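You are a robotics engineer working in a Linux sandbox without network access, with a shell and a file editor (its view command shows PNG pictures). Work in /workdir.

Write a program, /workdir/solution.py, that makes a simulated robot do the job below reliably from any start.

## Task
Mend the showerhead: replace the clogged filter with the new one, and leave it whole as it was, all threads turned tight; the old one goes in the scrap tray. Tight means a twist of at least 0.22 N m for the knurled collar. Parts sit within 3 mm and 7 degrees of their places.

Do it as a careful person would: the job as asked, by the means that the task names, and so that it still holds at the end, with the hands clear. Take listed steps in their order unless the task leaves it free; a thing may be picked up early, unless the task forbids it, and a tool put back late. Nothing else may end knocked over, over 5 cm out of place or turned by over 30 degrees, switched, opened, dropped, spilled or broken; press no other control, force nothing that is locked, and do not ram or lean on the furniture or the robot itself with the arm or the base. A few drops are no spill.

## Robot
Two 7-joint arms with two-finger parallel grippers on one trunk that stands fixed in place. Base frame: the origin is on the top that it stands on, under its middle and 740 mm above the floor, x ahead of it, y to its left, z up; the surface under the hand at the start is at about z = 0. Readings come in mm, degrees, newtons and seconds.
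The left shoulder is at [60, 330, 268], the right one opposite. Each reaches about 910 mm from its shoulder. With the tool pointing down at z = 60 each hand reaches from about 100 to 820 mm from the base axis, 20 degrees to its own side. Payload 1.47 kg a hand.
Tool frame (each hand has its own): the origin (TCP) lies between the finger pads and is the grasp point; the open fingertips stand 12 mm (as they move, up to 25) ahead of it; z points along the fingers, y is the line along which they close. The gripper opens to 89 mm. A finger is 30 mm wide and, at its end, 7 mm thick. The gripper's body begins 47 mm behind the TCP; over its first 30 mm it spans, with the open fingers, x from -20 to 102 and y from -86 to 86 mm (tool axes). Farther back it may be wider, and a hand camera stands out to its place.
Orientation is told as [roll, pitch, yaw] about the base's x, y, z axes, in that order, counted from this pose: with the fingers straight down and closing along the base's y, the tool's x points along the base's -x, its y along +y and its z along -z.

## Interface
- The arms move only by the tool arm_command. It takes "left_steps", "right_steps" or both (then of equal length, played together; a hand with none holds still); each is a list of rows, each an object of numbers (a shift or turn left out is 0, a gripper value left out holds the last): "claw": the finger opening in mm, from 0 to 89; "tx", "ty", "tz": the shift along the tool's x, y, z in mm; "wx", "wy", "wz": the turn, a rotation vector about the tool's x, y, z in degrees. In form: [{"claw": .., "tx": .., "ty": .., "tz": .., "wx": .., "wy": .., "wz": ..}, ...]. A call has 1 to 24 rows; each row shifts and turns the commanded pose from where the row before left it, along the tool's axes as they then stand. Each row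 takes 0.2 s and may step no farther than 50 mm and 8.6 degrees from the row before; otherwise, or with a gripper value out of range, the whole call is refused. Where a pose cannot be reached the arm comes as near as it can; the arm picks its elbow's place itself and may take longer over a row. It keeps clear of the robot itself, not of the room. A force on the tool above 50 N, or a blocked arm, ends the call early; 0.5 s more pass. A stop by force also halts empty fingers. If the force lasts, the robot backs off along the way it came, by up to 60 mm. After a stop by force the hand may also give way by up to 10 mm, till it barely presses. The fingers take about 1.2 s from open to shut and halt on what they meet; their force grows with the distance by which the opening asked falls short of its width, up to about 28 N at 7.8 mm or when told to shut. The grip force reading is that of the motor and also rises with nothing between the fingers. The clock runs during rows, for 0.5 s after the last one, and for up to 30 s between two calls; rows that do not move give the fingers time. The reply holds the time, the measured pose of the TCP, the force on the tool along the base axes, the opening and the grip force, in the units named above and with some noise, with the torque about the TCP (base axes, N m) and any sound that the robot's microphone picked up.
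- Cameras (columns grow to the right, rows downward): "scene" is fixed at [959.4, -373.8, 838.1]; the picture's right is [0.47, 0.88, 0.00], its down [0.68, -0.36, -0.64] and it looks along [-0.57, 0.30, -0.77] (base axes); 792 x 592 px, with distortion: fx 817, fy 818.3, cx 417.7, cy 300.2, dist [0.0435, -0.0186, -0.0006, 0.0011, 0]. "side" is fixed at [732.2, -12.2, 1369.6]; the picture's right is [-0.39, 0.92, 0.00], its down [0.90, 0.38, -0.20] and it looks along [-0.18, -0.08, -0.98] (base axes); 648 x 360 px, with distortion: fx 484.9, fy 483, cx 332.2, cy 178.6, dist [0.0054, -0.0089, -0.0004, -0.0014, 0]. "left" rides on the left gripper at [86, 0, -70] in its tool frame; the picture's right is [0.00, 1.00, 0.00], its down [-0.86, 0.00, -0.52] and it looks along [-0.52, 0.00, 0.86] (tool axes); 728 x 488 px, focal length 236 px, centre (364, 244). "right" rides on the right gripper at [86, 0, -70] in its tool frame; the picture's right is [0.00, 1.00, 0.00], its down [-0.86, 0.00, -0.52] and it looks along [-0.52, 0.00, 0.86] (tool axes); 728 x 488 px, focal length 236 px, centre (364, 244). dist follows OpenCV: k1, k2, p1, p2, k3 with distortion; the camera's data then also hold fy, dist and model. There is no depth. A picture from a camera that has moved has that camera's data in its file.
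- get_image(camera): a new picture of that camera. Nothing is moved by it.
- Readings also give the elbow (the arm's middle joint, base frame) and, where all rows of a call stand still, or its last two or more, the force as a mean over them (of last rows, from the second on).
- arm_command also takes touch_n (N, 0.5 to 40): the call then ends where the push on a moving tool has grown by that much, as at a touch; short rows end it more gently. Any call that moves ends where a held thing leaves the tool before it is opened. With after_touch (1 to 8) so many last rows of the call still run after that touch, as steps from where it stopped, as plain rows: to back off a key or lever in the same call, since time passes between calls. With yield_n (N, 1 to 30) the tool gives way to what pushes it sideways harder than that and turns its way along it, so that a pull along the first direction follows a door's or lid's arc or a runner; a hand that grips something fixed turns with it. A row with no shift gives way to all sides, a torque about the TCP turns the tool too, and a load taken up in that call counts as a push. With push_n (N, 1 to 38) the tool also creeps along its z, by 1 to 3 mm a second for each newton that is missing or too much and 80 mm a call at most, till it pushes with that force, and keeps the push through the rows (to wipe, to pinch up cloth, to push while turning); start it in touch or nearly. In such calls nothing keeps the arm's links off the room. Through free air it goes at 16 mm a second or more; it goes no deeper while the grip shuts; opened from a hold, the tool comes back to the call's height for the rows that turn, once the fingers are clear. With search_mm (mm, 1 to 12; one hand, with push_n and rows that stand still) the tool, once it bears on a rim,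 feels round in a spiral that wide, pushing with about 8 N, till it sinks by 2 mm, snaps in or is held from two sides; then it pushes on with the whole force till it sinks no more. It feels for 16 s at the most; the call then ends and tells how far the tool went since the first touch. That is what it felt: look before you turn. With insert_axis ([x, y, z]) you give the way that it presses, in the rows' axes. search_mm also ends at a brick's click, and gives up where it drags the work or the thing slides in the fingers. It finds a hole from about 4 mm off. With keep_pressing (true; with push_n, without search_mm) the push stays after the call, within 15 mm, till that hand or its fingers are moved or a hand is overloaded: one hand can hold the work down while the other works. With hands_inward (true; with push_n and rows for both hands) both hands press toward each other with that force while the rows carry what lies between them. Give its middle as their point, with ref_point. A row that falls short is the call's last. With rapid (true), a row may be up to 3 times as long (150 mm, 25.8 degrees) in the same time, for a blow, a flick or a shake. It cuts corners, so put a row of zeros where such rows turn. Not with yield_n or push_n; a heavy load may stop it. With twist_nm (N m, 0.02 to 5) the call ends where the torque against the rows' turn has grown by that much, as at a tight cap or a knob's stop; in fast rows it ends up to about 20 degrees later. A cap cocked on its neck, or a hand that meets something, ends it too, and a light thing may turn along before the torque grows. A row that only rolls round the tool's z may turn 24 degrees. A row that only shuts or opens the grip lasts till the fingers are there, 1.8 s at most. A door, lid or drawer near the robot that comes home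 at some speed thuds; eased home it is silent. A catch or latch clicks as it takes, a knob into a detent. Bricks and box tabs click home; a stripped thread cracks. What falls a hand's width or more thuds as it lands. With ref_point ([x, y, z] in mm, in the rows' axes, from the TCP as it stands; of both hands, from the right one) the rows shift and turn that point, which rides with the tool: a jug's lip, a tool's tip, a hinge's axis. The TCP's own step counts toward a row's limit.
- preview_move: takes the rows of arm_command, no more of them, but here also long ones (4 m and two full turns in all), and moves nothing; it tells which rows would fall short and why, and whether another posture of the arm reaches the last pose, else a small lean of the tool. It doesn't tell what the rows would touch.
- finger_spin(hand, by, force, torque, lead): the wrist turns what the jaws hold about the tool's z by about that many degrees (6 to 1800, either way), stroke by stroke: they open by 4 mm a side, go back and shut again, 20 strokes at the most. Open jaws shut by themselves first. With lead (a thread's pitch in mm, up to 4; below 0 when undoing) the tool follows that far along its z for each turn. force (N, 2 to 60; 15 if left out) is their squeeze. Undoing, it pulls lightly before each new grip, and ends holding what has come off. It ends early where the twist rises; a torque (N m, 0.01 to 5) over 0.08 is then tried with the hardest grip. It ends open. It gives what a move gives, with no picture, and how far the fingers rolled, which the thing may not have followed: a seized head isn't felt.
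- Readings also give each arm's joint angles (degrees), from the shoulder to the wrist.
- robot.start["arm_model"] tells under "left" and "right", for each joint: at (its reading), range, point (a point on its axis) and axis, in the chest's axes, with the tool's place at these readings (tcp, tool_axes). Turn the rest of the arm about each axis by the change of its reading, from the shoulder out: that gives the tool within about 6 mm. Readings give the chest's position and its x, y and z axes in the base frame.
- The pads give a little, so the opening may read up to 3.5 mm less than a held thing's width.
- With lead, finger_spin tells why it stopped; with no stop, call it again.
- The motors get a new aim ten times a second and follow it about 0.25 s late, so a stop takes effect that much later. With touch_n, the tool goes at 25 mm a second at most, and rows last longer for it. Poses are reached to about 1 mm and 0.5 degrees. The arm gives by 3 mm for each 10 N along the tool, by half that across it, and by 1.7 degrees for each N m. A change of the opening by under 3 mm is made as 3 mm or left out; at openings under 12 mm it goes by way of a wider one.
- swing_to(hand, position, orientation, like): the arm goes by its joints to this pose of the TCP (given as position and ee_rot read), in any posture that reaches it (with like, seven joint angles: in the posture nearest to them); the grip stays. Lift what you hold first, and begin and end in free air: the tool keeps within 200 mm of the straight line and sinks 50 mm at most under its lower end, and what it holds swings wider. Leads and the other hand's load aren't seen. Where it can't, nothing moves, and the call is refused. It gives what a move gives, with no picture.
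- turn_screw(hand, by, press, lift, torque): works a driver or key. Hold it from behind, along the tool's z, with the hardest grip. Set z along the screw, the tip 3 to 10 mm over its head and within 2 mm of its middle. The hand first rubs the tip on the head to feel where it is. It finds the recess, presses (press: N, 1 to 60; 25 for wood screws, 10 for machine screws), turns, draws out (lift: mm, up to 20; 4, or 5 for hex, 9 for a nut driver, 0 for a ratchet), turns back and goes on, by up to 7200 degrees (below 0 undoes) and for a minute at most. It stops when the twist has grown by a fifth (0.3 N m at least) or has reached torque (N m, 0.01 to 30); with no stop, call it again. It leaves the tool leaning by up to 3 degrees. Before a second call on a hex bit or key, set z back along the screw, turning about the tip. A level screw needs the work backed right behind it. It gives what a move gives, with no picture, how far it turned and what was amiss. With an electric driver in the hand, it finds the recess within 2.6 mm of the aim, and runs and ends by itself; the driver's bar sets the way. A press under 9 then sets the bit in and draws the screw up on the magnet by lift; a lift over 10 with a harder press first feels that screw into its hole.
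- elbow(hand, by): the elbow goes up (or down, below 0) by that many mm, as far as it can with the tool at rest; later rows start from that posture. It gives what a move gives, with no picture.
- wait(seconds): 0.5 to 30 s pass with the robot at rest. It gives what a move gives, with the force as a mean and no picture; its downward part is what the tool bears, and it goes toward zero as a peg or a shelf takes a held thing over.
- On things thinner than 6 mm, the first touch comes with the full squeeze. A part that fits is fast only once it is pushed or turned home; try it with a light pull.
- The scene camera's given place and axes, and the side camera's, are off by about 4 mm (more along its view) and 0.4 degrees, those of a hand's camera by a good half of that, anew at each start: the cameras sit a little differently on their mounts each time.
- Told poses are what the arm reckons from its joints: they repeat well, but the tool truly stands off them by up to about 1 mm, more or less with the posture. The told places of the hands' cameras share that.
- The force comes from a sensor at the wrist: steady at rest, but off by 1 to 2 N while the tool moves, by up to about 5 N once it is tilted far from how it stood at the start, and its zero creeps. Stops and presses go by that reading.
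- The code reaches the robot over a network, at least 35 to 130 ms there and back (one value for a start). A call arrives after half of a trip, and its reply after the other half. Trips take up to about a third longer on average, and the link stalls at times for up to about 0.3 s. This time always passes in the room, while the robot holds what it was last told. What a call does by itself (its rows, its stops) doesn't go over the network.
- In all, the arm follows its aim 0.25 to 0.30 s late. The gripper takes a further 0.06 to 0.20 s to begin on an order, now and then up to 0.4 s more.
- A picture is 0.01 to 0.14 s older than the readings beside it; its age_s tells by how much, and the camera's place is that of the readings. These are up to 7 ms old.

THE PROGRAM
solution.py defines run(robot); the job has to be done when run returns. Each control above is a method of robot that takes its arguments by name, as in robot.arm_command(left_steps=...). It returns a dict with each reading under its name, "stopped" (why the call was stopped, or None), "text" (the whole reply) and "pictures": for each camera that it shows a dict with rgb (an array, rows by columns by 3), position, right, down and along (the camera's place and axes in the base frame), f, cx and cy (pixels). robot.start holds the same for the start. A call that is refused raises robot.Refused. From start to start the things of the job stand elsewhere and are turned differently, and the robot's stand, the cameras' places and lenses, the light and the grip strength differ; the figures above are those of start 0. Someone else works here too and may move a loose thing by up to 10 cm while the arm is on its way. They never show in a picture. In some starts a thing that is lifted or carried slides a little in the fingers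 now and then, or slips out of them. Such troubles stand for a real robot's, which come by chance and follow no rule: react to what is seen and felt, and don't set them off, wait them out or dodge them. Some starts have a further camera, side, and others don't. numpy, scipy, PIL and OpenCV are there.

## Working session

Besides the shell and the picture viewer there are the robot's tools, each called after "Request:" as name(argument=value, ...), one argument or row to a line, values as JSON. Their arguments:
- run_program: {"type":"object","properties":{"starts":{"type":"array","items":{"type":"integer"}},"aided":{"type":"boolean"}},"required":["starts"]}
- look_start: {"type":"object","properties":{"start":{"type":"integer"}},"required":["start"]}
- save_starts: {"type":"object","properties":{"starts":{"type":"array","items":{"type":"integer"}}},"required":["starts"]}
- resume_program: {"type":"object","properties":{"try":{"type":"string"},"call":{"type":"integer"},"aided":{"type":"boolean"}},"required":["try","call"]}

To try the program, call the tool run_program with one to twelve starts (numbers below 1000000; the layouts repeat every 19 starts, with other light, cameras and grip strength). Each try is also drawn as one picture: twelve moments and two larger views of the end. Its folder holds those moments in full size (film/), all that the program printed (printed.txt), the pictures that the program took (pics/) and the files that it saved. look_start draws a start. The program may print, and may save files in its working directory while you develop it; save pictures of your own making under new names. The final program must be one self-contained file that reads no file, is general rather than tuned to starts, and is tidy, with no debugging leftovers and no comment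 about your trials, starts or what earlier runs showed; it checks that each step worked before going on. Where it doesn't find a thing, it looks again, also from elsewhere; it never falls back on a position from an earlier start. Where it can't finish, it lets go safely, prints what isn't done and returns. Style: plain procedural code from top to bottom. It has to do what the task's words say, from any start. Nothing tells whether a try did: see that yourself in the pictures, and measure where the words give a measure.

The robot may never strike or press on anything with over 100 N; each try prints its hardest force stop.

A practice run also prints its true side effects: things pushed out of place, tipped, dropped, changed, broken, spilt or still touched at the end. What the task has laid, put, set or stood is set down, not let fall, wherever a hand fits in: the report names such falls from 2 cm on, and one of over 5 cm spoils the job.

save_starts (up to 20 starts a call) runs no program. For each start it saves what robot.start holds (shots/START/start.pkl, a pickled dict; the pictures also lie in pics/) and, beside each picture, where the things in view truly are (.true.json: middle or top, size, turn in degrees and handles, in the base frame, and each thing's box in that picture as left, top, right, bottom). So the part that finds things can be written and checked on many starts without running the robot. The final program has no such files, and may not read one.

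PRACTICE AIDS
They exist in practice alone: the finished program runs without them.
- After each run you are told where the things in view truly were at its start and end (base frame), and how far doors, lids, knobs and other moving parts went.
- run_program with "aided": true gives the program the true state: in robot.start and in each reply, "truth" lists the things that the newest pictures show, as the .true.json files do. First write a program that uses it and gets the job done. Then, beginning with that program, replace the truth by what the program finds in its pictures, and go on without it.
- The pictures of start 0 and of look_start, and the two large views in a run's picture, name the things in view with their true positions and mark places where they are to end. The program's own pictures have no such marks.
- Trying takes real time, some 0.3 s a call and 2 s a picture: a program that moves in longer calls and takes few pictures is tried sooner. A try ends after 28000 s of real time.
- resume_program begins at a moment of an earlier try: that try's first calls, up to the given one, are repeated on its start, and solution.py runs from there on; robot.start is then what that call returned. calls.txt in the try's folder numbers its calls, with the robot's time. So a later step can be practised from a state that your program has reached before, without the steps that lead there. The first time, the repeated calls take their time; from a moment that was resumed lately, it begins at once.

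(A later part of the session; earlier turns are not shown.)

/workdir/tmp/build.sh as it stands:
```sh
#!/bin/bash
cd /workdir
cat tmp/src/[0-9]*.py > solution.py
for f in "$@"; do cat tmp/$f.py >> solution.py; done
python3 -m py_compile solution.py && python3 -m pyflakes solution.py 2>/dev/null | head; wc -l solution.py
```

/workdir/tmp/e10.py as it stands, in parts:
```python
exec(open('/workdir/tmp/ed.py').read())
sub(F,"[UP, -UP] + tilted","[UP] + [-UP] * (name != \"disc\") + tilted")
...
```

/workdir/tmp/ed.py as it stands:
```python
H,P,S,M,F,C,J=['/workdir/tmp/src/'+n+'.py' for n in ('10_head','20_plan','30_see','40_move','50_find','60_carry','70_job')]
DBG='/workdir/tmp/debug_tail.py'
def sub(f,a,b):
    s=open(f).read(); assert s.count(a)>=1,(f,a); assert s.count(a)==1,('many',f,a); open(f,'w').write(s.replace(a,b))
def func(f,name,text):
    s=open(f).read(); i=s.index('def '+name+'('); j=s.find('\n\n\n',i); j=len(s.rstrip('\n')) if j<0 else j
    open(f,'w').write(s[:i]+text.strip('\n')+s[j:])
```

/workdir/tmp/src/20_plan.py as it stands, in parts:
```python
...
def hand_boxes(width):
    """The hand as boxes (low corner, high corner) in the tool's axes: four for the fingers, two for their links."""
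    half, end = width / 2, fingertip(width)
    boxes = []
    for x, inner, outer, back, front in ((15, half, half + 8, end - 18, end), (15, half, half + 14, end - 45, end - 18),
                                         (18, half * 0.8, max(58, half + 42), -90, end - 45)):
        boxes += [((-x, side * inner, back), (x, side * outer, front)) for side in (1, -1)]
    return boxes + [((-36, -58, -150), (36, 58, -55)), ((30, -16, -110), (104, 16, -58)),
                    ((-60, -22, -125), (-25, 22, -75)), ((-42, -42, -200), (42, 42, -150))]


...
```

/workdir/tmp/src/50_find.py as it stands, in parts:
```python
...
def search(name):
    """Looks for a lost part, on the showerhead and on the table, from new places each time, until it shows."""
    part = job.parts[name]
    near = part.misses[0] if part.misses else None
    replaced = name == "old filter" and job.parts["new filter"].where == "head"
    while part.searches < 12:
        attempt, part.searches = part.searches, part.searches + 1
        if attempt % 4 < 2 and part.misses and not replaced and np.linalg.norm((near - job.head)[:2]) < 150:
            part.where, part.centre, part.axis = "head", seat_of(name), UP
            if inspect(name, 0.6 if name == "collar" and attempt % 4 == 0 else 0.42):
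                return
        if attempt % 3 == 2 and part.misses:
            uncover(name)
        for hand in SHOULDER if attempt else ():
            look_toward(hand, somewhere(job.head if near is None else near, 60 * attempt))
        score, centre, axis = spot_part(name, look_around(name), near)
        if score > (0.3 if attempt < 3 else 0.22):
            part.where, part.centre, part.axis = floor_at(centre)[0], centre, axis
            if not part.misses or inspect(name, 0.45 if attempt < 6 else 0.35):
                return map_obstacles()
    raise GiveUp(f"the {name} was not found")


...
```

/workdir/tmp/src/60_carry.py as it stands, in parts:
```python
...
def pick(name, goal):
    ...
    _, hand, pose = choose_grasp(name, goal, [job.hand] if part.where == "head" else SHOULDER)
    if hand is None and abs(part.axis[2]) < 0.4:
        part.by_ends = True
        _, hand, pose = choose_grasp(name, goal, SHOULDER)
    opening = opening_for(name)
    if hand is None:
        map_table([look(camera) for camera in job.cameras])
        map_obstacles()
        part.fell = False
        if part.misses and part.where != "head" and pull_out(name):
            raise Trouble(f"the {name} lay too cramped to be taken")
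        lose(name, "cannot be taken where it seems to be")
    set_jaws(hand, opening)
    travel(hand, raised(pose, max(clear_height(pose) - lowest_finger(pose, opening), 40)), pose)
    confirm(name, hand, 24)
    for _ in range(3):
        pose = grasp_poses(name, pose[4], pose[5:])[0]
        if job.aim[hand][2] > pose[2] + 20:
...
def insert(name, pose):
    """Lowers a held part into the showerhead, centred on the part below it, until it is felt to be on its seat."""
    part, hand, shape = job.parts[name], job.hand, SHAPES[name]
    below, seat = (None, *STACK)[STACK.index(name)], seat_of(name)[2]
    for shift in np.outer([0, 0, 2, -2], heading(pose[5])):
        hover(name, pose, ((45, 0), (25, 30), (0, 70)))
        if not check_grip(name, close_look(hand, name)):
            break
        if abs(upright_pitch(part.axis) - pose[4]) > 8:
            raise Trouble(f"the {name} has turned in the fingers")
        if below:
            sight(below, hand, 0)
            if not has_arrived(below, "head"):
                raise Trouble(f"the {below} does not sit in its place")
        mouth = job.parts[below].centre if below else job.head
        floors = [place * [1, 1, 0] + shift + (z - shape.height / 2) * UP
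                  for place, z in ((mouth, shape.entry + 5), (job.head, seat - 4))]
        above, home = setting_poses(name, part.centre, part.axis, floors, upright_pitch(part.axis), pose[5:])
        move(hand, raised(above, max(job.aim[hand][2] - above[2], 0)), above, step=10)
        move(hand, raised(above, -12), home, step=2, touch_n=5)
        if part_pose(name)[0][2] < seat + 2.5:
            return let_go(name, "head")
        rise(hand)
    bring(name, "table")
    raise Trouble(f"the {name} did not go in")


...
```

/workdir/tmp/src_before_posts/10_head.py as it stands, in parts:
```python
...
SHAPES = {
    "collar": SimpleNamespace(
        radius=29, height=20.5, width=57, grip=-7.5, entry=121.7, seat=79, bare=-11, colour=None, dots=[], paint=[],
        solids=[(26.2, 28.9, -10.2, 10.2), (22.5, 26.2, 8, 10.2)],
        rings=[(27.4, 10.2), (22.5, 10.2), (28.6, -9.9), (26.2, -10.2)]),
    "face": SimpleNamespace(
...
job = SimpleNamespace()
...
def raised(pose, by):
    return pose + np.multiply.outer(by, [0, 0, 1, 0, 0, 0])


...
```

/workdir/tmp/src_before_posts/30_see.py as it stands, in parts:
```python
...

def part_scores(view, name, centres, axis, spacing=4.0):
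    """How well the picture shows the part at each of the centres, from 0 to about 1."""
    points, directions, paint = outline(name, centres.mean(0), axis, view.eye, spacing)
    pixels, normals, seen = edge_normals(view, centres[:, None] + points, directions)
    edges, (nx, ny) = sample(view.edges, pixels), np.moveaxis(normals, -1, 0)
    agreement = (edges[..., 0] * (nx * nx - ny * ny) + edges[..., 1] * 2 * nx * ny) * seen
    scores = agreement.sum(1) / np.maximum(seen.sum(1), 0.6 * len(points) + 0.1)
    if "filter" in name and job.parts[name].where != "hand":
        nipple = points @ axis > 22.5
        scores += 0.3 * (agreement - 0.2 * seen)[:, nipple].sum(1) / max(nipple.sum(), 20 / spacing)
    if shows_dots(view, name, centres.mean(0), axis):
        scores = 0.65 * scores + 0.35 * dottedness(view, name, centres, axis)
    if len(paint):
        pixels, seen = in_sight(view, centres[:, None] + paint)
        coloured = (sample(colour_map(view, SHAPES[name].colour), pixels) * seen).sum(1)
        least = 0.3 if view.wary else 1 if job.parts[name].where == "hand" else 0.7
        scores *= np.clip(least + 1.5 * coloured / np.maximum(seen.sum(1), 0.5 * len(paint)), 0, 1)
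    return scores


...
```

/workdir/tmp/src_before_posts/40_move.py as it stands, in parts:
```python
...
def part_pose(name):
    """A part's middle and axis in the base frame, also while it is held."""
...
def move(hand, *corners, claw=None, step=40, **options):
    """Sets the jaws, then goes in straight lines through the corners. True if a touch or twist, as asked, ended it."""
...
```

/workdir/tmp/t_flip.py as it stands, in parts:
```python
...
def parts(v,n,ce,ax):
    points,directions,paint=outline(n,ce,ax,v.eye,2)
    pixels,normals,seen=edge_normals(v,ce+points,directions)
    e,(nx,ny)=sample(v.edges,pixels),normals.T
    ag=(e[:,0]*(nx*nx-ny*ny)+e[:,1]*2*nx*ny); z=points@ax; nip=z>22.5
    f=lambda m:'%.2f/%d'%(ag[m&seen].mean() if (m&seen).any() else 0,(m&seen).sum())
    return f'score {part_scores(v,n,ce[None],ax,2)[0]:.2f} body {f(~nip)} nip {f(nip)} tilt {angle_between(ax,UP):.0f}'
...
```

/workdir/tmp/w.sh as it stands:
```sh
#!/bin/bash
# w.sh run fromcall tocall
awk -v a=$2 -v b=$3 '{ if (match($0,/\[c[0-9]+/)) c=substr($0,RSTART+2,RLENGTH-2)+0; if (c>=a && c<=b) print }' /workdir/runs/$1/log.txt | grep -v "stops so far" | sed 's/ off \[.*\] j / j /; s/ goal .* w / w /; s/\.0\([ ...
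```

```bash
cd /workdir; tmp/w.sh 054_start128 178 400 200 | grep -v "travel\|ROUTE" | head -90; ls runs/054_start128/pics | wc -l; tmp/w.sh 054_start129 245 290 220
```

```text
tray [c178 p31 t340] [172,-132,117.5] was [172,-132,117.5] [[172,-130,4],None]
TEST SLIP [c180 p31 t346] old filter [172,-133,89] pitch 0 w 0.0
LOSE [c182 p31 t351] old filter slipped out of the fingers [] [171.9,-133.2,89.1] TRUE [173,-131,105] tilt 0 yaw -91.0
Trouble: the old filter slipped out of the fingers.
spot [c186 p35 t351] old filter 0.29 ([174,-93,21.5],[0.38,-0.92,0])
spot [c196 p39 t370] old filter 0.26 ([205,21,17.5],[-0,-1,0])
spot [c204 p43 t384] old filter 0.22 ([188,159,30],[0,0,1])
spot [c212 p47 t399] old filter 0.25 ([188,159,30],[0,0,1])
preview: right hand would fall short: row 6,7,8,9,10,11,12,13,14,15,16,17,18,19,20,21,22,23,24 (row 6: the arm would meet the other arm; short by 4.0 mm and 0.0 degrees; another posture of the arm rea
make_way left [460,180,420,-0,-0,205] j [15,-7,5,93,1,94,45] elb [73.9,322.1,565]
sight [c220 p48 t419] old filter right [0.25,0.51] table [185.8,158.6,30.2] [0.36,-0.28,0.89] TRUE [169,-88,21] tilt 91 yaw -174.0
sight [c225 p49 t433] old filter right [0.46,0.61] table [195.9,150.1,30] [0,0,1] TRUE [169,-88,21] tilt 91 yaw -174.0
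Trouble: the old filter lies otherwise than was thought.
sight [c230 p50 t445] old filter right [0.3,0.74] table [183.9,178.1,34.6] [0.12,0.22,0.97] TRUE [169,-88,21] tilt 91 yaw -174.0
Trouble: the old filter lies otherwise than was thought.
sight [c237 p51 t466] old filter right [0.3,0.68] table [170.9,160.6,28.5] [-0.21,-0.33,0.92] TRUE [169,-88,21] tilt 91 yaw -174.0
Trouble: the old filter lies otherwise than was thought.
sight [c243 p52 t485] old filter right [0.51,0.61] table [182.6,181.3,30] [-0,-0,1] TRUE [169,-88,21] tilt 91 yaw -174.0
Trouble: the old filter lies otherwise than was thought.
make_way left [-190,680,420,0,0,300] j [-14,-54,-57,88,-50,117,35] elb [-163.9,318.9,464.1]
preview: right hand would fall short: row 19,20,21,22,23,24 (row 19: the arm would meet the other arm; short by 26.0 mm and 0.0 degrees; another posture of the arm reaches the last pose)
preview: right hand would fall short: row 17,18,19,20,21,22,23,24 (row 17: the arm would meet the other arm; short by 7.0 mm and 0.0 degrees; another posture of the arm reaches the last pose)
make_way left [-190,680,420,0,0,300] j [-60,-14,-56,92,-11,95,4] elb [2.2,317,560]
preview: right hand would fall short: row 4,5,6,7,8,9,10,11,12,13,14,15,16,17,18,19,20,21,22,23,24 (row 4: the arm would meet the other arm; short by 21.0 mm and 6.0 degrees; another posture of the ar
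preview: right hand would fall short: row 4,5,6,7,8,9,10,11,12,13,14,15,16,17,18,19,20,21,22,23,24 (row 4: the arm would meet the other arm; short by 33.0 mm and 6.0 degrees; another posture of the ar
make_way left [-190,730,420,-0,-0,298] j [-60,4,-65,83,4,96,-7] elb [41.1,393,558]
preview: right hand would fall short: row 5,6,7,8,9,10,11,12,13,14,15,16,17,18,19,20,21,22,23,24 (row 5: the arm would meet the other arm; short by 4.0 mm and 1.0 degrees; another posture of the arm r
sight [c263 p53 t517] old filter right [0.25,0.59] table [162.1,174.2,29.2] [-0.36,0.04,0.93] TRUE [169,-88,21] tilt 91 yaw -174.0
Trouble: the old filter lies otherwise than was thought.
preview: right hand would fall short: row 7,8,9,10,11,12,13,14,15,16,17,18,19,20,21,22,23,24 (row 7: the arm would meet the other arm; short by 1.0 mm and 8.0 degrees; another posture of the arm reach
make_way left [-190,730,420,-0,-0,298] j [-60,4,-65,83,4,96,-7] elb [41.1,392,557.8]
preview: right hand would fall short: row 7,8,9,10,11,12,13,14,15,16,17,18,19,20,21,22,23,24 (row 7: the arm would meet the other arm; short by 1.0 mm and 8.0 degrees; another posture of the arm reach
preview: right hand would fall short: row 19,20,21,22,23,24 (row 19: the arm would meet the other arm; short by 6.0 mm and 0.0 degrees; another posture of the arm reaches the last pose)
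make_way left [-190,730,420,-0,-0,298] j [-60,4,-65,83,4,95,-7] elb [40.2,389.9,559]
preview: right hand would fall short: row 19,20,21,22,23,24 (row 19: the arm would meet the other arm; short by 6.0 mm and 0.0 degrees; another posture of the arm reaches the last pose)
Trouble: the right hand finds no way to [ 162.  174.  103.    0.    0. -186.].
sight [c277 p54 t541] old filter right [0.35,0.58] table [158.4,171.7,29.3] [-0.43,0.07,0.9] TRUE [169,-88,21] tilt 91 yaw -174.0
move [c279 p54 t551] False [158.5,171.7,62.2,0,-0.1,-8.8] w 54.4 
sight [c281 p55 t552] old filter right [0.36] table [159.5,172,29.3] [-0.44,0.07,0.89] TRUE [169,-88,21] tilt 91 yaw -174.0
LOSE [c283 p55 t556] old filter was not between the jaws [] [159.5,172,29.3] TRUE [169,-88,21] tilt 91 yaw -174.0
Trouble: the old filter was not between the jaws.
make_way right [459,-280,340,-0,0,-229] j [11,-15,-3,114,-1,81,57] elb [35,-338.1,565.1]
spot [c298 p59 t580] old filter 0.21 ([167,-93,21.5],[0,1,0])
make_way left [460,130,420,-0,-0,196] j [2,-3,23,89,1,95,41] elb [89.9,308,563]
sight [c307 p60 t602] disc right [0.96] table [173.4,170.1,4.5] [-0,-0,1] TRUE [174,170,5] tilt 0 yaw -135.0
move [c309 p60 t608] False [174.2,170.2,28.7,0,15.1,-5] w 53.6 
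sight [c311 p61 t610] disc right [0.96] table [173.3,169.8,4.4] [-0,-0,1] TRUE [174,170,5] tilt 0 yaw -135.0
TEST SLIP [c314 p61 t615] disc [173,170,42] pitch 15 w 0.0
LOSE [c316 p61 t619] disc slipped out of the fingers [] [173.2,169.7,41.7] TRUE [174,170,5] tilt 0 yaw -135.0
Trouble: the disc slipped out of the fingers.
spot [c326 p65 t631] old filter 0.25 ([158,14,27.5],[-1,0,0])
preview: left hand would fall short: row 13,14,15,16,17,18,19,20,21,22,23,24 (row 13: the arm would meet the other arm; short by 10.0 mm and 2.0 degrees; no clear posture reaches the last pose from he
make_way right [460,-180,340,0,0,-219] j [21,-10,-0,110,-0,81,60] elb [60.1,-330.1,566.2]
sight [c334 p66 t652] old filter left [0.35,0.42] table [154.4,26.8,27.5] [1,0.01,0.02] TRUE [169,-88,21] tilt 91 yaw -174.0
spot PULL [c338 p70 t652] old filter [154.4,26.8,27.5] [1,0.01,0.02]
Trouble: the left arm was held up: stopped in row 22 (left hand): the force on the tool passed its limit at 50 N (the readings are from after the stop); the commanded pose is now the measured one.
spot PULL [c349 p74 t684] old filter [154.4,26.8,27.5] [1,0.01,0.02]
move [c354 p74 t705] False [151.6,22.2,35,0.1,-2.4,55.5] w 84.1 
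spot PULLED [c357 p74 t712] False [154.4,26.8,27.5] [1,0.01,0.02] TRUE [169,-88,21] tilt 91 yaw -174.0
LOSE [c357 p74 t712] old filter cannot be taken where it seems to be [] [154.4,26.8,27.5] TRUE [169,-88,21] tilt 91 yaw -174.0
Trouble: the old filter cannot be taken where it seems to be.
spot [c366 p78 t723] old filter 0.26 ([199,83,27.5],[-0.92,0.38,0])
preview: right hand would fall short: row 7,8,9,10,11,12,13,14,15,16,17,18,19,20,21,22,23,24 (row 7: the arm would meet the other arm; short by 17.0 mm and 6.0 degrees; no clear posture reaches the la
make_way left [460,230,340,-0,-0,212] j [23,-13,-8,112,-2,81,48] elb [48.8,342,565]
LOSE [c374 p79 t744] old filter is not where it was expected [0.26,0.39] [199,83,27.5] TRUE [169,-88,21] tilt 91 yaw -174.0
spot [c382 p83 t759] old filter 0.33 ([174,-93,21.5],[0.38,-0.92,0])
sight [c387 p84 t775] old filter right [0.48,0.49] tray [168.5,-95.6,21.5] [0.26,-0.97,-0] TRUE [169,-88,21] tilt 91 yaw -174.0
== [c387 p84 t775] put_together [] cpu 251
sight [c392 p85 t787] new filter right [0.73] table [271.2,131.8,30] [-0.01,0.01,1] TRUE [272,133,30] tilt 0 yaw -155.0
move [c394 p85 t792] False [271,132,63,0.2,0,-109.8] w 54.0 
sight [c396 p86 t793] new filter right [0.75] table [271.3,132,29.8] [-0,0.01,1] TRUE [272,133,30] tilt 0 yaw -155.0
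240
move [c246 p46 t442] False [276.1,-129.9,24.6,0.1,0,260] w 75.7 
sight [c248 p47 t443] collar right [0.83] table [276,-129.6,10.4] [0,0,1] TRUE [275,-131,10] tilt 0 yaw 35.0
travel [c253 p47 t452] right [268,-294,152,0,0,260] j [17,-55,-7,171,-6,64,-65] elb 31
grip  [c255 p48 t453] collar [0.69,0.68] in hand [-0.1,0.1,13.9] 0.3 change [-0.1,0.1,0] -> [267.5,-293.9,138.3] TRUE [267,-294,138] tilt 0 yaw 35.0
sight [c257 p49 t456] face right [0.87] head [276.3,-249.2,96.2] [0.01,-0,1] TRUE [276,-250,96] tilt 0 yaw -90.0
move [c259 p49 t464] True [275.6,-249.6,101.6,0.1,0.6,260] w 56.2 [275.7,-249.6,87.7]
Trouble: the right arm was held up: stopped in row 3 (right hand): the force on the tool passed its limit at 50 N (the readings are from after the stop); the commanded pose is now the measured one.
Trouble: the right arm was held up: stopped in row 3 (right hand): the force on the tool passed its limit at 50 N (the readings are from after the stop); the commanded pose is now the measured one.
travel [c264 p49 t470] right [268,-294,152,0,0,260] j [17,-55,-8,171,-7,64,-64] elb 34
grip  [c266 p50 t471] collar [0.7,0.69] in hand [1.7,0.1,23.9] 0.3 change [1.8,0.1,9.9] -> [267.7,-292.5,128.2] TRUE [267,-293,128] tilt 0 yaw 35.0
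sight [c268 p51 t474] face right [0.88] head [276.2,-249.4,96.2] [0.01,-0,1] TRUE [276,-250,96] tilt 0 yaw -89.0
move [c270 p51 t481] True [275.4,-251,109.2,-0.1,0.2,260] w 56.2 [275.8,-249.3,85.3]
sight [c273 p52 t484] collar right [0.65,0.65] head [275.8,-249.3,85] [-0,0,1] TRUE [275,-250,85] tilt 0 yaw 35.0
travel [c277 p52 t490] right [275,-250,154,0,0,260] j [23,-48,-3,168,-2,60,-58] elb 10
move [c278 p52 t493] False [275.2,-249.8,99.2,-0.1,0.2,260] w 67.5 
```

```bash
cd /workdir; cp -r tmp/src tmp/src_bak_054; cat > tmp/e55.py <<'EOF'
exec(open('/workdir/tmp/ed.py').read())
sub(C, '''        part.fell = False
        if part.misses''', '''        part.fell &= part.where != "tray"
        if part.misses''')
sub(P, '''    return boxes + [((-36, -58, -150), (36, 58, -55)), ((30, -16, -110), (104, 16, -58)),
                    ((-60, -22, -125), (-25, 22, -75)), ((-42, -42, -200), (42, 42, -150))]''',
'''    return boxes + [((-20, -40, -60), (20, 40, -47)), ((-36, -58, -150), (36, 58, -55)),
                    ((30, -16, -110), (104, 16, -58)), ((-60, -22, -125), (-25, 22, -75)),
                    ((-42, -42, -200), (42, 42, -150))]''')
sub(C, '''        if part_pose(name)[0][2] < seat + 2.5:
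            return let_go''', '''        if part_pose(name)[0][2] < seat + 2.5 or move(hand, raised(job.aim[hand], 10), step=2, touch_n=15):
            return let_go''')
sub(C, '''centred on the part below it, until it is felt to be on its seat."""''',
 '''centred on the part below it, until it is felt to sit or to be caught."""''')
sub(S, '''def part_scores(view, name, centres, axis, spacing=4.0):''', '''def has_room(name, centres, axis):
    """Whether a loose part could lie at each of the centres without reaching into the showerhead or another part."""
    posts = [(*job.head[:2], 26)] + [(*part.centre[:2], SHAPES[other].radius) for other, part in job.parts.items()
                                     if other != name and part.where == "table" and abs(part.axis[2]) > 0.9]
    core, posts = min(SHAPES[name].radius, SHAPES[name].height / 2), np.array(posts)
    ends = centres[:, None, :2] + np.outer([-1, 1], axis[:2]) * (SHAPES[name].height / 2 - core)
    return (np.linalg.norm(ends[:, :, None] - posts[:, :2], axis=-1) > posts[:, 2] + core - 3).all((1, 2))


def part_scores(view, name, centres, axis, spacing=4.0):''')
sub(S, '''np.maximum(seen.sum(1), 0.5 * len(paint)), 0, 1)
    return scores
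''', '''np.maximum(seen.sum(1), 0.5 * len(paint)), 0, 1)
    return scores * has_room(name, centres, axis) if view.wary and job.parts[name].where != "head" else scores
''')
sub(F, '''if score > (0.3 if attempt < 3 else 0.22):''', '''if score > (0.22 if part.misses or attempt > 2 else 0.3):''')
EOF
python3 tmp/e55.py; tmp/build.sh debug_tail slip_tail; awk 'length>120' tmp/src/*.py; tmp/w.sh 054_start128 330 350 260; grep -n "" runs/054_start128/calls.txt | sed -n 340,348p | cut -c1-200
```

```text
1928 solution.py
travel [c332 p65 t651] left [158,14,153,0,0,60] j [43,-24,30,151,15,52,-59] elb 62
sight [c334 p66 t652] old filter left [0.35,0.42] table [154.4,26.8,27.5] [1,0.01,0.02] TRUE [169,-88,21] tilt 91 yaw -174.0
spot PULL [c338 p70 t652] old filter [154.4,26.8,27.5] [1,0.01,0.02]
travel [c343 p70 t677] left [143,10,143,0,-2,235] j [47,-24,28,153,18,48,116] elb 58
Trouble: the left arm was held up: stopped in row 22 (left hand): the force on the tool passed its limit at 50 N (the readings are from after the stop); the commanded pose is now the measured one.
spot PULL [c349 p74 t684] old filter [154.4,26.8,27.5] [1,0.01,0.02]
340:340 668.9 s preview_move
341:341 674.5 s arm_command
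342:342 675.3 s arm_command
343:343 676.8 s elbow
344:344 682.1 s arm_command
345:345 684.4 s arm_command
346:346 685.7 s get_image
347:347 686.2 s get_image
348:348 686.5 s get_image
```

Request:
run_program(
  starts=[132,133,134,135,136,137,138,139,140,141,142,143],
  aided=true,
)

```text
start 132: the program ran to its end; ended at 653 s after 365 calls; force stops 0; side effects: none; picture: runs/055_start132/film.png
truly, at the start (base frame, mm): new filter middle [366.0, -290.0, 30.0], turned 143.0 degrees; spray face middle [400.0, -75.0, 96.0], turned 0.0 degrees; knurled collar middle [400.0, -75.0, 79.0], turned 0.0 degrees; scrap tray top [697.0, 47.0, 4.0], turned -12.0 degrees; leaflet middle [376.0, 108.0, 133.0], turned 0.0 degrees; scrap tray middle [697.0, 47.0, 14.0], turned -12.0 degrees
truly, at the end (base frame, mm): spray face middle [400.0, -75.0, 96.0], turned 3.0 degrees; knurled collar middle [400.0, -75.0, 79.0], turned -141.0 degrees; clogged filter middle [699.0, 44.0, 34.0], turned 0.0 degrees; scrap tray top [697.0, 47.0, 4.0], turned -12.0 degrees; leaflet middle [376.0, 108.0, 133.0], turned 0.0 degrees; scrap tray middle [697.0, 47.0, 14.0], turned -12.0 degrees; tape measure middle [680.0, 295.0, 33.0], turned 87.0 degrees
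The collar is tightened with 0.49 N m.
The new filter is in, the showerhead is whole and tight, and the clogged filter is in the scrap tray.
END [c365 p63 t653] cpu 119

start 133: the program ran to its end; ended at 711 s after 386 calls; force stops 0; side effects: none; picture: runs/055_start133/film.png
truly, at the start (base frame, mm): new filter middle [269.0, -78.0, 30.0], turned 75.0 degrees; spray face middle [400.0, -75.0, 96.0], turned 0.0 degrees; knurled collar middle [400.0, -75.0, 79.0], turned 0.0 degrees; scrap tray top [696.0, -2.0, 4.0], turned -7.0 degrees; leaflet middle [284.0, 122.0, 133.0], turned 6.0 degrees; scrap tray middle [696.0, -2.0, 14.0], turned -7.0 degrees
truly, at the end (base frame, mm): spray face middle [400.0, -76.0, 96.0], turned -4.0 degrees; knurled collar middle [400.0, -75.0, 79.0], turned 105.0 degrees; clogged filter middle [703.0, -20.0, 21.0], turned 96.0 degrees; scrap tray top [667.0, 6.0, 4.0], turned 7.0 degrees; tape measure middle [681.0, 295.0, 33.0], turned 87.0 degrees; scrap tray middle [667.0, 6.0, 14.0], turned 7.0 degrees; leaflet middle [284.0, 122.0, 133.0], turned 6.0 degrees
truly, parts that move: small spray bottle trigger turns from 0 (shut) to 20 (open) degrees: -0 at the start, -0 to -0 on the way, -0 at the end
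The collar is tightened with 0.43 N m.
The new filter is in, the showerhead is whole and tight, and the clogged filter is in the scrap tray.
END [c386 p83 t711] cpu 154

start 134: the program ran to its end; ended at 739 s after 400 calls; force stops 0; side effects: none; picture: runs/055_start134/film.png
truly, at the start (base frame, mm): new filter middle [209.0, -17.0, 30.0], turned 151.0 degrees; spray face middle [275.0, -250.0, 96.0], turned -90.0 degrees; knurled collar middle [275.0, -250.0, 79.0], turned -90.0 degrees; scrap tray top [257.0, -485.0, 4.0], turned -116.0 degrees; scrap tray middle [257.0, -485.0, 14.0], turned -116.0 degrees; tape measure middle [645.0, -530.0, 33.0], turned -3.0 degrees; leaflet middle [527.0, -234.0, 133.0], turned -87.0 degrees; small spray bottle trigger middle [695.0, -761.0, 180.0], turned to -0.0 degrees (shut 0.0, open 20.0)
truly, at the end (base frame, mm): spray face middle [275.0, -250.0, 96.0], turned -81.0 degrees; knurled collar middle [275.0, -250.0, 79.0], turned 21.0 degrees; clogged filter middle [265.0, -466.0, 34.0], turned -90.0 degrees; scrap tray top [257.0, -485.0, 4.0], turned -116.0 degrees; leaflet middle [527.0, -234.0, 133.0], turned -87.0 degrees
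truly, parts that move: small spray bottle trigger turns from 0 (shut) to 20 (open) degrees: -0 at the start, -0 to -0 on the way, -0 at the end
The collar is tightened with 0.50 N m.
The new filter is in, the showerhead is whole and tight, and the clogged filter is in the scrap tray.
END [c400 p73 t739] cpu 141

start 135: the program ran to its end; ended at 687 s after 368 calls; force stops 0; side effects: none; picture: runs/055_start135/film.png
truly, at the start (base frame, mm): new filter middle [378.0, -42.0, 30.0], turned 43.0 degrees; spray face middle [500.0, -75.0, 96.0], turned 0.0 degrees; knurled collar middle [500.0, -75.0, 79.0], turned 0.0 degrees; scrap tray top [705.0, -99.0, 4.0], turned 22.0 degrees; leaflet middle [508.0, 167.0, 133.0], turned 7.0 degrees
truly, at the end (base frame, mm): spray face middle [500.0, -75.0, 96.0], turned 5.0 degrees; knurled collar middle [500.0, -75.0, 79.0], turned 111.0 degrees; clogged filter middle [708.0, -100.0, 34.0], turned 0.0 degrees; scrap tray top [705.0, -99.0, 4.0], turned 22.0 degrees; leaflet middle [508.0, 167.0, 133.0], turned 7.0 degrees; scrap tray middle [705.0, -99.0, 14.0], turned 22.0 degrees
The collar is tightened with 0.55 N m.
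The new filter is in, the showerhead is whole and tight, and the clogged filter is in the scrap tray.
END [c368 p76 t687] cpu 133

start 136: the program ran to its end; ended at 736 s after 383 calls; force stops 0; side effects: none; picture: runs/055_start136/film.png
truly, at the start (base frame, mm): new filter middle [134.0, -16.0, 30.0], turned 70.0 degrees; spray face middle [225.0, 100.0, 96.0], turned -90.0 degrees; knurled collar middle [225.0, 100.0, 79.0], turned -90.0 degrees; scrap tray top [191.0, -160.0, 4.0], turned -115.0 degrees; leaflet middle [507.0, 205.0, 133.0], turned -97.0 degrees; tape measure middle [595.0, -180.0, 33.0], turned -3.0 degrees; scrap tray middle [191.0, -160.0, 14.0], turned -115.0 degrees
truly, at the end (base frame, mm): spray face middle [224.0, 100.0, 96.0], turned -91.0 degrees; knurled collar middle [225.0, 100.0, 79.0], turned 15.0 degrees; clogged filter middle [193.0, -160.0, 21.0], turned -128.0 degrees; scrap tray top [191.0, -160.0, 4.0], turned -115.0 degrees; leaflet middle [507.0, 205.0, 133.0], turned -97.0 degrees; scrap tray middle [191.0, -160.0, 14.0], turned -115.0 degrees; tape measure middle [595.0, -180.0, 33.0], turned -3.0 degrees
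The collar is tightened with 0.48 N m.
The new filter is in, the showerhead is whole and tight, and the clogged filter is in the scrap tray.
END [c383 p70 t736] cpu 145

start 137: the program ran to its end; ended at 604 s after 329 calls; force stops 0; side effects: none; picture: runs/055_start137/film.png
truly, at the start (base frame, mm): new filter middle [191.0, 242.0, 30.0], turned -161.0 degrees; spray face middle [225.0, 50.0, 96.0], turned -90.0 degrees; knurled collar middle [225.0, 50.0, 79.0], turned -90.0 degrees; scrap tray top [156.0, -106.0, 4.0], turned -72.0 degrees; leaflet middle [488.0, 51.0, 133.0], turned -86.0 degrees; scrap tray middle [156.0, -106.0, 14.0], turned -72.0 degrees; tape measure middle [595.0, -230.0, 33.0], turned -3.0 degrees
truly, at the end (base frame, mm): spray face middle [226.0, 50.0, 96.0], turned -90.0 degrees; knurled collar middle [225.0, 50.0, 79.0], turned 12.0 degrees; clogged filter middle [156.0, -104.0, 34.0], turned -90.0 degrees; scrap tray top [156.0, -106.0, 4.0], turned -72.0 degrees; leaflet middle [488.0, 51.0, 133.0], turned -86.0 degrees; tape measure middle [595.0, -230.0, 33.0], turned -3.0 degrees; small spray bottle middle [635.0, -490.0, 112.0], turned -110.0 degrees; scrap tray middle [156.0, -106.0, 14.0], turned -72.0 degrees
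truly, parts that move: small spray bottle trigger turns from 0 (shut) to 20 (open) degrees: -0 at the start, -0 to -0 on the way, -0 at the end
The collar is tightened with 0.58 N m.
The new filter is in, the showerhead is whole and tight, and the clogged filter is in the scrap tray.
END [c329 p64 t604] cpu 106

start 138: the program ran to its end; ended at 882 s after 499 calls; force stops 0; side effects: none; picture: runs/055_start138/film.png
truly, at the start (base frame, mm): new filter middle [147.0, 178.0, 30.0], turned -47.0 degrees; spray face middle [225.0, -100.0, 96.0], turned -90.0 degrees; knurled collar middle [225.0, -100.0, 79.0], turned -90.0 degrees; scrap tray top [254.0, -310.0, 4.0], turned -88.0 degrees; leaflet middle [548.0, -103.0, 133.0], turned -82.0 degrees; tape measure middle [595.0, -380.0, 33.0], turned -3.0 degrees; small spray bottle trigger middle [645.0, -611.0, 180.0], turned to -0.0 degrees (shut 0.0, open 20.0); scrap tray middle [254.0, -310.0, 14.0], turned -88.0 degrees; small spray bottle middle [635.0, -640.0, 112.0], turned -110.0 degrees
truly, at the end (base frame, mm): spray face middle [226.0, -100.0, 96.0], turned -88.0 degrees; knurled collar middle [225.0, -100.0, 79.0], turned 24.0 degrees; clogged filter middle [255.0, -308.0, 34.0], turned -50.0 degrees; scrap tray top [254.0, -310.0, 4.0], turned -88.0 degrees; leaflet middle [548.0, -103.0, 133.0], turned -82.0 degrees; tape measure middle [595.0, -380.0, 33.0], turned -3.0 degrees
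truly, parts that move: small spray bottle trigger turns from 0 (shut) to 20 (open) degrees: -0 at the start, -0 to -0 on the way, -0 at the end
The collar is tightened with 0.71 N m.
The new filter is in, the showerhead is whole and tight, and the clogged filter is in the scrap tray.
END [c499 p99 t882] cpu 190

start 139: the program ran to its end; ended at 785 s after 426 calls; force stops 0; side effects: none; picture: runs/055_start139/film.png
truly, at the start (base frame, mm): new filter middle [221.0, 326.0, 30.0], turned -173.0 degrees; spray face middle [175.0, 0.0, 96.0], turned -90.0 degrees; knurled collar middle [175.0, 0.0, 79.0], turned -90.0 degrees; scrap tray top [91.0, -195.0, 4.0], turned -107.0 degrees; leaflet middle [463.0, 129.0, 133.0], turned -75.0 degrees; tape measure middle [545.0, -280.0, 33.0], turned -3.0 degrees; scrap tray middle [91.0, -195.0, 14.0], turned -107.0 degrees
truly, at the end (base frame, mm): spray face middle [176.0, 0.0, 96.0], turned -90.0 degrees; knurled collar middle [175.0, 0.0, 79.0], turned 15.0 degrees; clogged filter middle [115.0, -206.0, 32.0], turned -153.0 degrees; scrap tray top [89.0, -204.0, 4.0], turned -112.0 degrees; leaflet middle [463.0, 129.0, 133.0], turned -75.0 degrees; tape measure middle [545.0, -280.0, 33.0], turned -3.0 degrees; scrap tray middle [89.0, -204.0, 14.0], turned -112.0 degrees
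truly, parts that move: small spray bottle trigger turns from 0 (shut) to 20 (open) degrees: -0 at the start, -0 to -0 on the way, -0 at the end
The collar is tightened with 0.50 N m.
The new filter is in, the showerhead is whole and tight, and the clogged filter is in the scrap tray.
END [c426 p85 t785] cpu 182

start 140: the program ran to its end; ended at 714 s after 386 calls; force stops 0; side effects: none; picture: runs/055_start140/film.png
truly, at the start (base frame, mm): new filter middle [227.0, -132.0, 30.0], turned -139.0 degrees; spray face middle [500.0, -75.0, 96.0], turned 0.0 degrees; knurled collar middle [500.0, -75.0, 79.0], turned 0.0 degrees; scrap tray top [696.0, -61.0, 4.0], turned 12.0 degrees; leaflet middle [394.0, 130.0, 133.0], turned -1.0 degrees; scrap tray middle [696.0, -61.0, 14.0], turned 12.0 degrees
truly, at the end (base frame, mm): spray face middle [501.0, -75.0, 96.0], turned 107.0 degrees; knurled collar middle [500.0, -75.0, 79.0], turned 127.0 degrees; clogged filter middle [696.0, -56.0, 34.0], turned 0.0 degrees; scrap tray top [696.0, -61.0, 4.0], turned 12.0 degrees; leaflet middle [394.0, 130.0, 133.0], turned -1.0 degrees; scrap tray middle [696.0, -61.0, 14.0], turned 12.0 degrees; tape measure middle [781.0, 295.0, 33.0], turned 87.0 degrees
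The collar is tightened with 0.67 N m.
The new filter is in, the showerhead is whole and tight, and the clogged filter is in the scrap tray.
END [c386 p74 t714] cpu 143

start 141: the program ran to its end; ended at 810 s after 424 calls; force stops 0; side effects: none; picture: runs/055_start141/film.png
truly, at the start (base frame, mm): new filter middle [216.0, -322.0, 30.0], turned 167.0 degrees; spray face middle [75.0, -100.0, 96.0], turned 90.0 degrees; knurled collar middle [75.0, -100.0, 79.0], turned 90.0 degrees; scrap tray top [196.0, 97.0, 4.0], turned 86.0 degrees; scrap tray middle [196.0, 97.0, 14.0], turned 86.0 degrees
truly, at the end (base frame, mm): spray face middle [75.0, -100.0, 96.0], turned 49.0 degrees; knurled collar middle [75.0, -100.0, 79.0], turned 142.0 degrees; clogged filter middle [196.0, 96.0, 34.0], turned 90.0 degrees; scrap tray top [196.0, 97.0, 4.0], turned 86.0 degrees; scrap tray middle [196.0, 97.0, 14.0], turned 86.0 degrees
The collar is tightened with 0.69 N m.
The new filter is in, the showerhead is whole and tight, and the clogged filter is in the scrap tray.
END [c424 p72 t810] cpu 151

start 142: the program ran to its end; ended at 647 s after 331 calls; force stops 0; side effects: none; picture: runs/055_start142/film.png
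truly, at the start (base frame, mm): new filter middle [458.0, 262.0, 30.0], turned 102.0 degrees; spray face middle [301.0, 194.0, 96.0], turned -135.0 degrees; knurled collar middle [301.0, 194.0, 79.0], turned -135.0 degrees; scrap tray top [153.0, 94.0, 4.0], turned -165.0 degrees; leaflet middle [468.0, 9.0, 133.0], turned -145.0 degrees; scrap tray middle [153.0, 94.0, 14.0], turned -165.0 degrees
truly, at the end (base frame, mm): new filter middle [458.0, 262.0, 30.0], turned 102.0 degrees; diffuser disc middle [301.0, 75.0, 5.0], turned -74.0 degrees; spray face middle [230.0, 289.0, 15.0], turned -145.0 degrees; knurled collar middle [421.0, 171.0, 10.0], turned -12.0 degrees; clogged filter middle [150.0, 40.0, 21.0], turned 37.0 degrees; scrap tray top [148.0, 47.0, 4.0], turned -134.0 degrees; leaflet middle [468.0, 9.0, 133.0], turned -145.0 degrees; tape measure middle [364.0, -265.0, 33.0], turned -48.0 degrees; scrap tray middle [148.0, 47.0, 14.0], turned -134.0 degrees; small spray bottle trigger middle [236.0, -464.0, 180.0], turned to -0.0 degrees (shut 0.0, open 20.0)
truly, parts that move: small spray bottle trigger turns from 0 (shut) to 20 (open) degrees: -0 at the start, -0 to -0 on the way, -0 at the end
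Stopped: there is no room to put down the old filter. Not done: taking the clogged filter out; putting the showerhead together with the new filter; getting the clogged filter into the scrap tray.
END [c331 p68 t647] cpu 185

start 143: the program ran to its end; ended at 851 s after 465 calls; force stops 0; side effects: none; picture: runs/055_start143/film.png
truly, at the start (base frame, mm): new filter middle [194.0, -194.0, 30.0], turned -49.0 degrees; spray face middle [400.0, -75.0, 96.0], turned 0.0 degrees; knurled collar middle [400.0, -75.0, 79.0], turned 0.0 degrees; scrap tray top [649.0, -135.0, 4.0], turned -5.0 degrees; leaflet middle [347.0, 99.0, 133.0], turned -2.0 degrees; scrap tray middle [649.0, -135.0, 14.0], turned -5.0 degrees
truly, at the end (base frame, mm): spray face middle [400.0, -75.0, 96.0], turned 0.0 degrees; knurled collar middle [400.0, -75.0, 79.0], turned 102.0 degrees; clogged filter middle [654.0, -135.0, 34.0], turned 0.0 degrees; scrap tray top [649.0, -135.0, 4.0], turned -5.0 degrees; leaflet middle [347.0, 99.0, 133.0], turned -2.0 degrees; scrap tray middle [649.0, -135.0, 14.0], turned -5.0 degrees; tape measure middle [681.0, 295.0, 33.0], turned 87.0 degrees
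The collar is tightened with 0.59 N m.
The new filter is in, the showerhead is whole and tight, and the clogged filter is in the scrap tray.
END [c465 p88 t851] cpu 183
```

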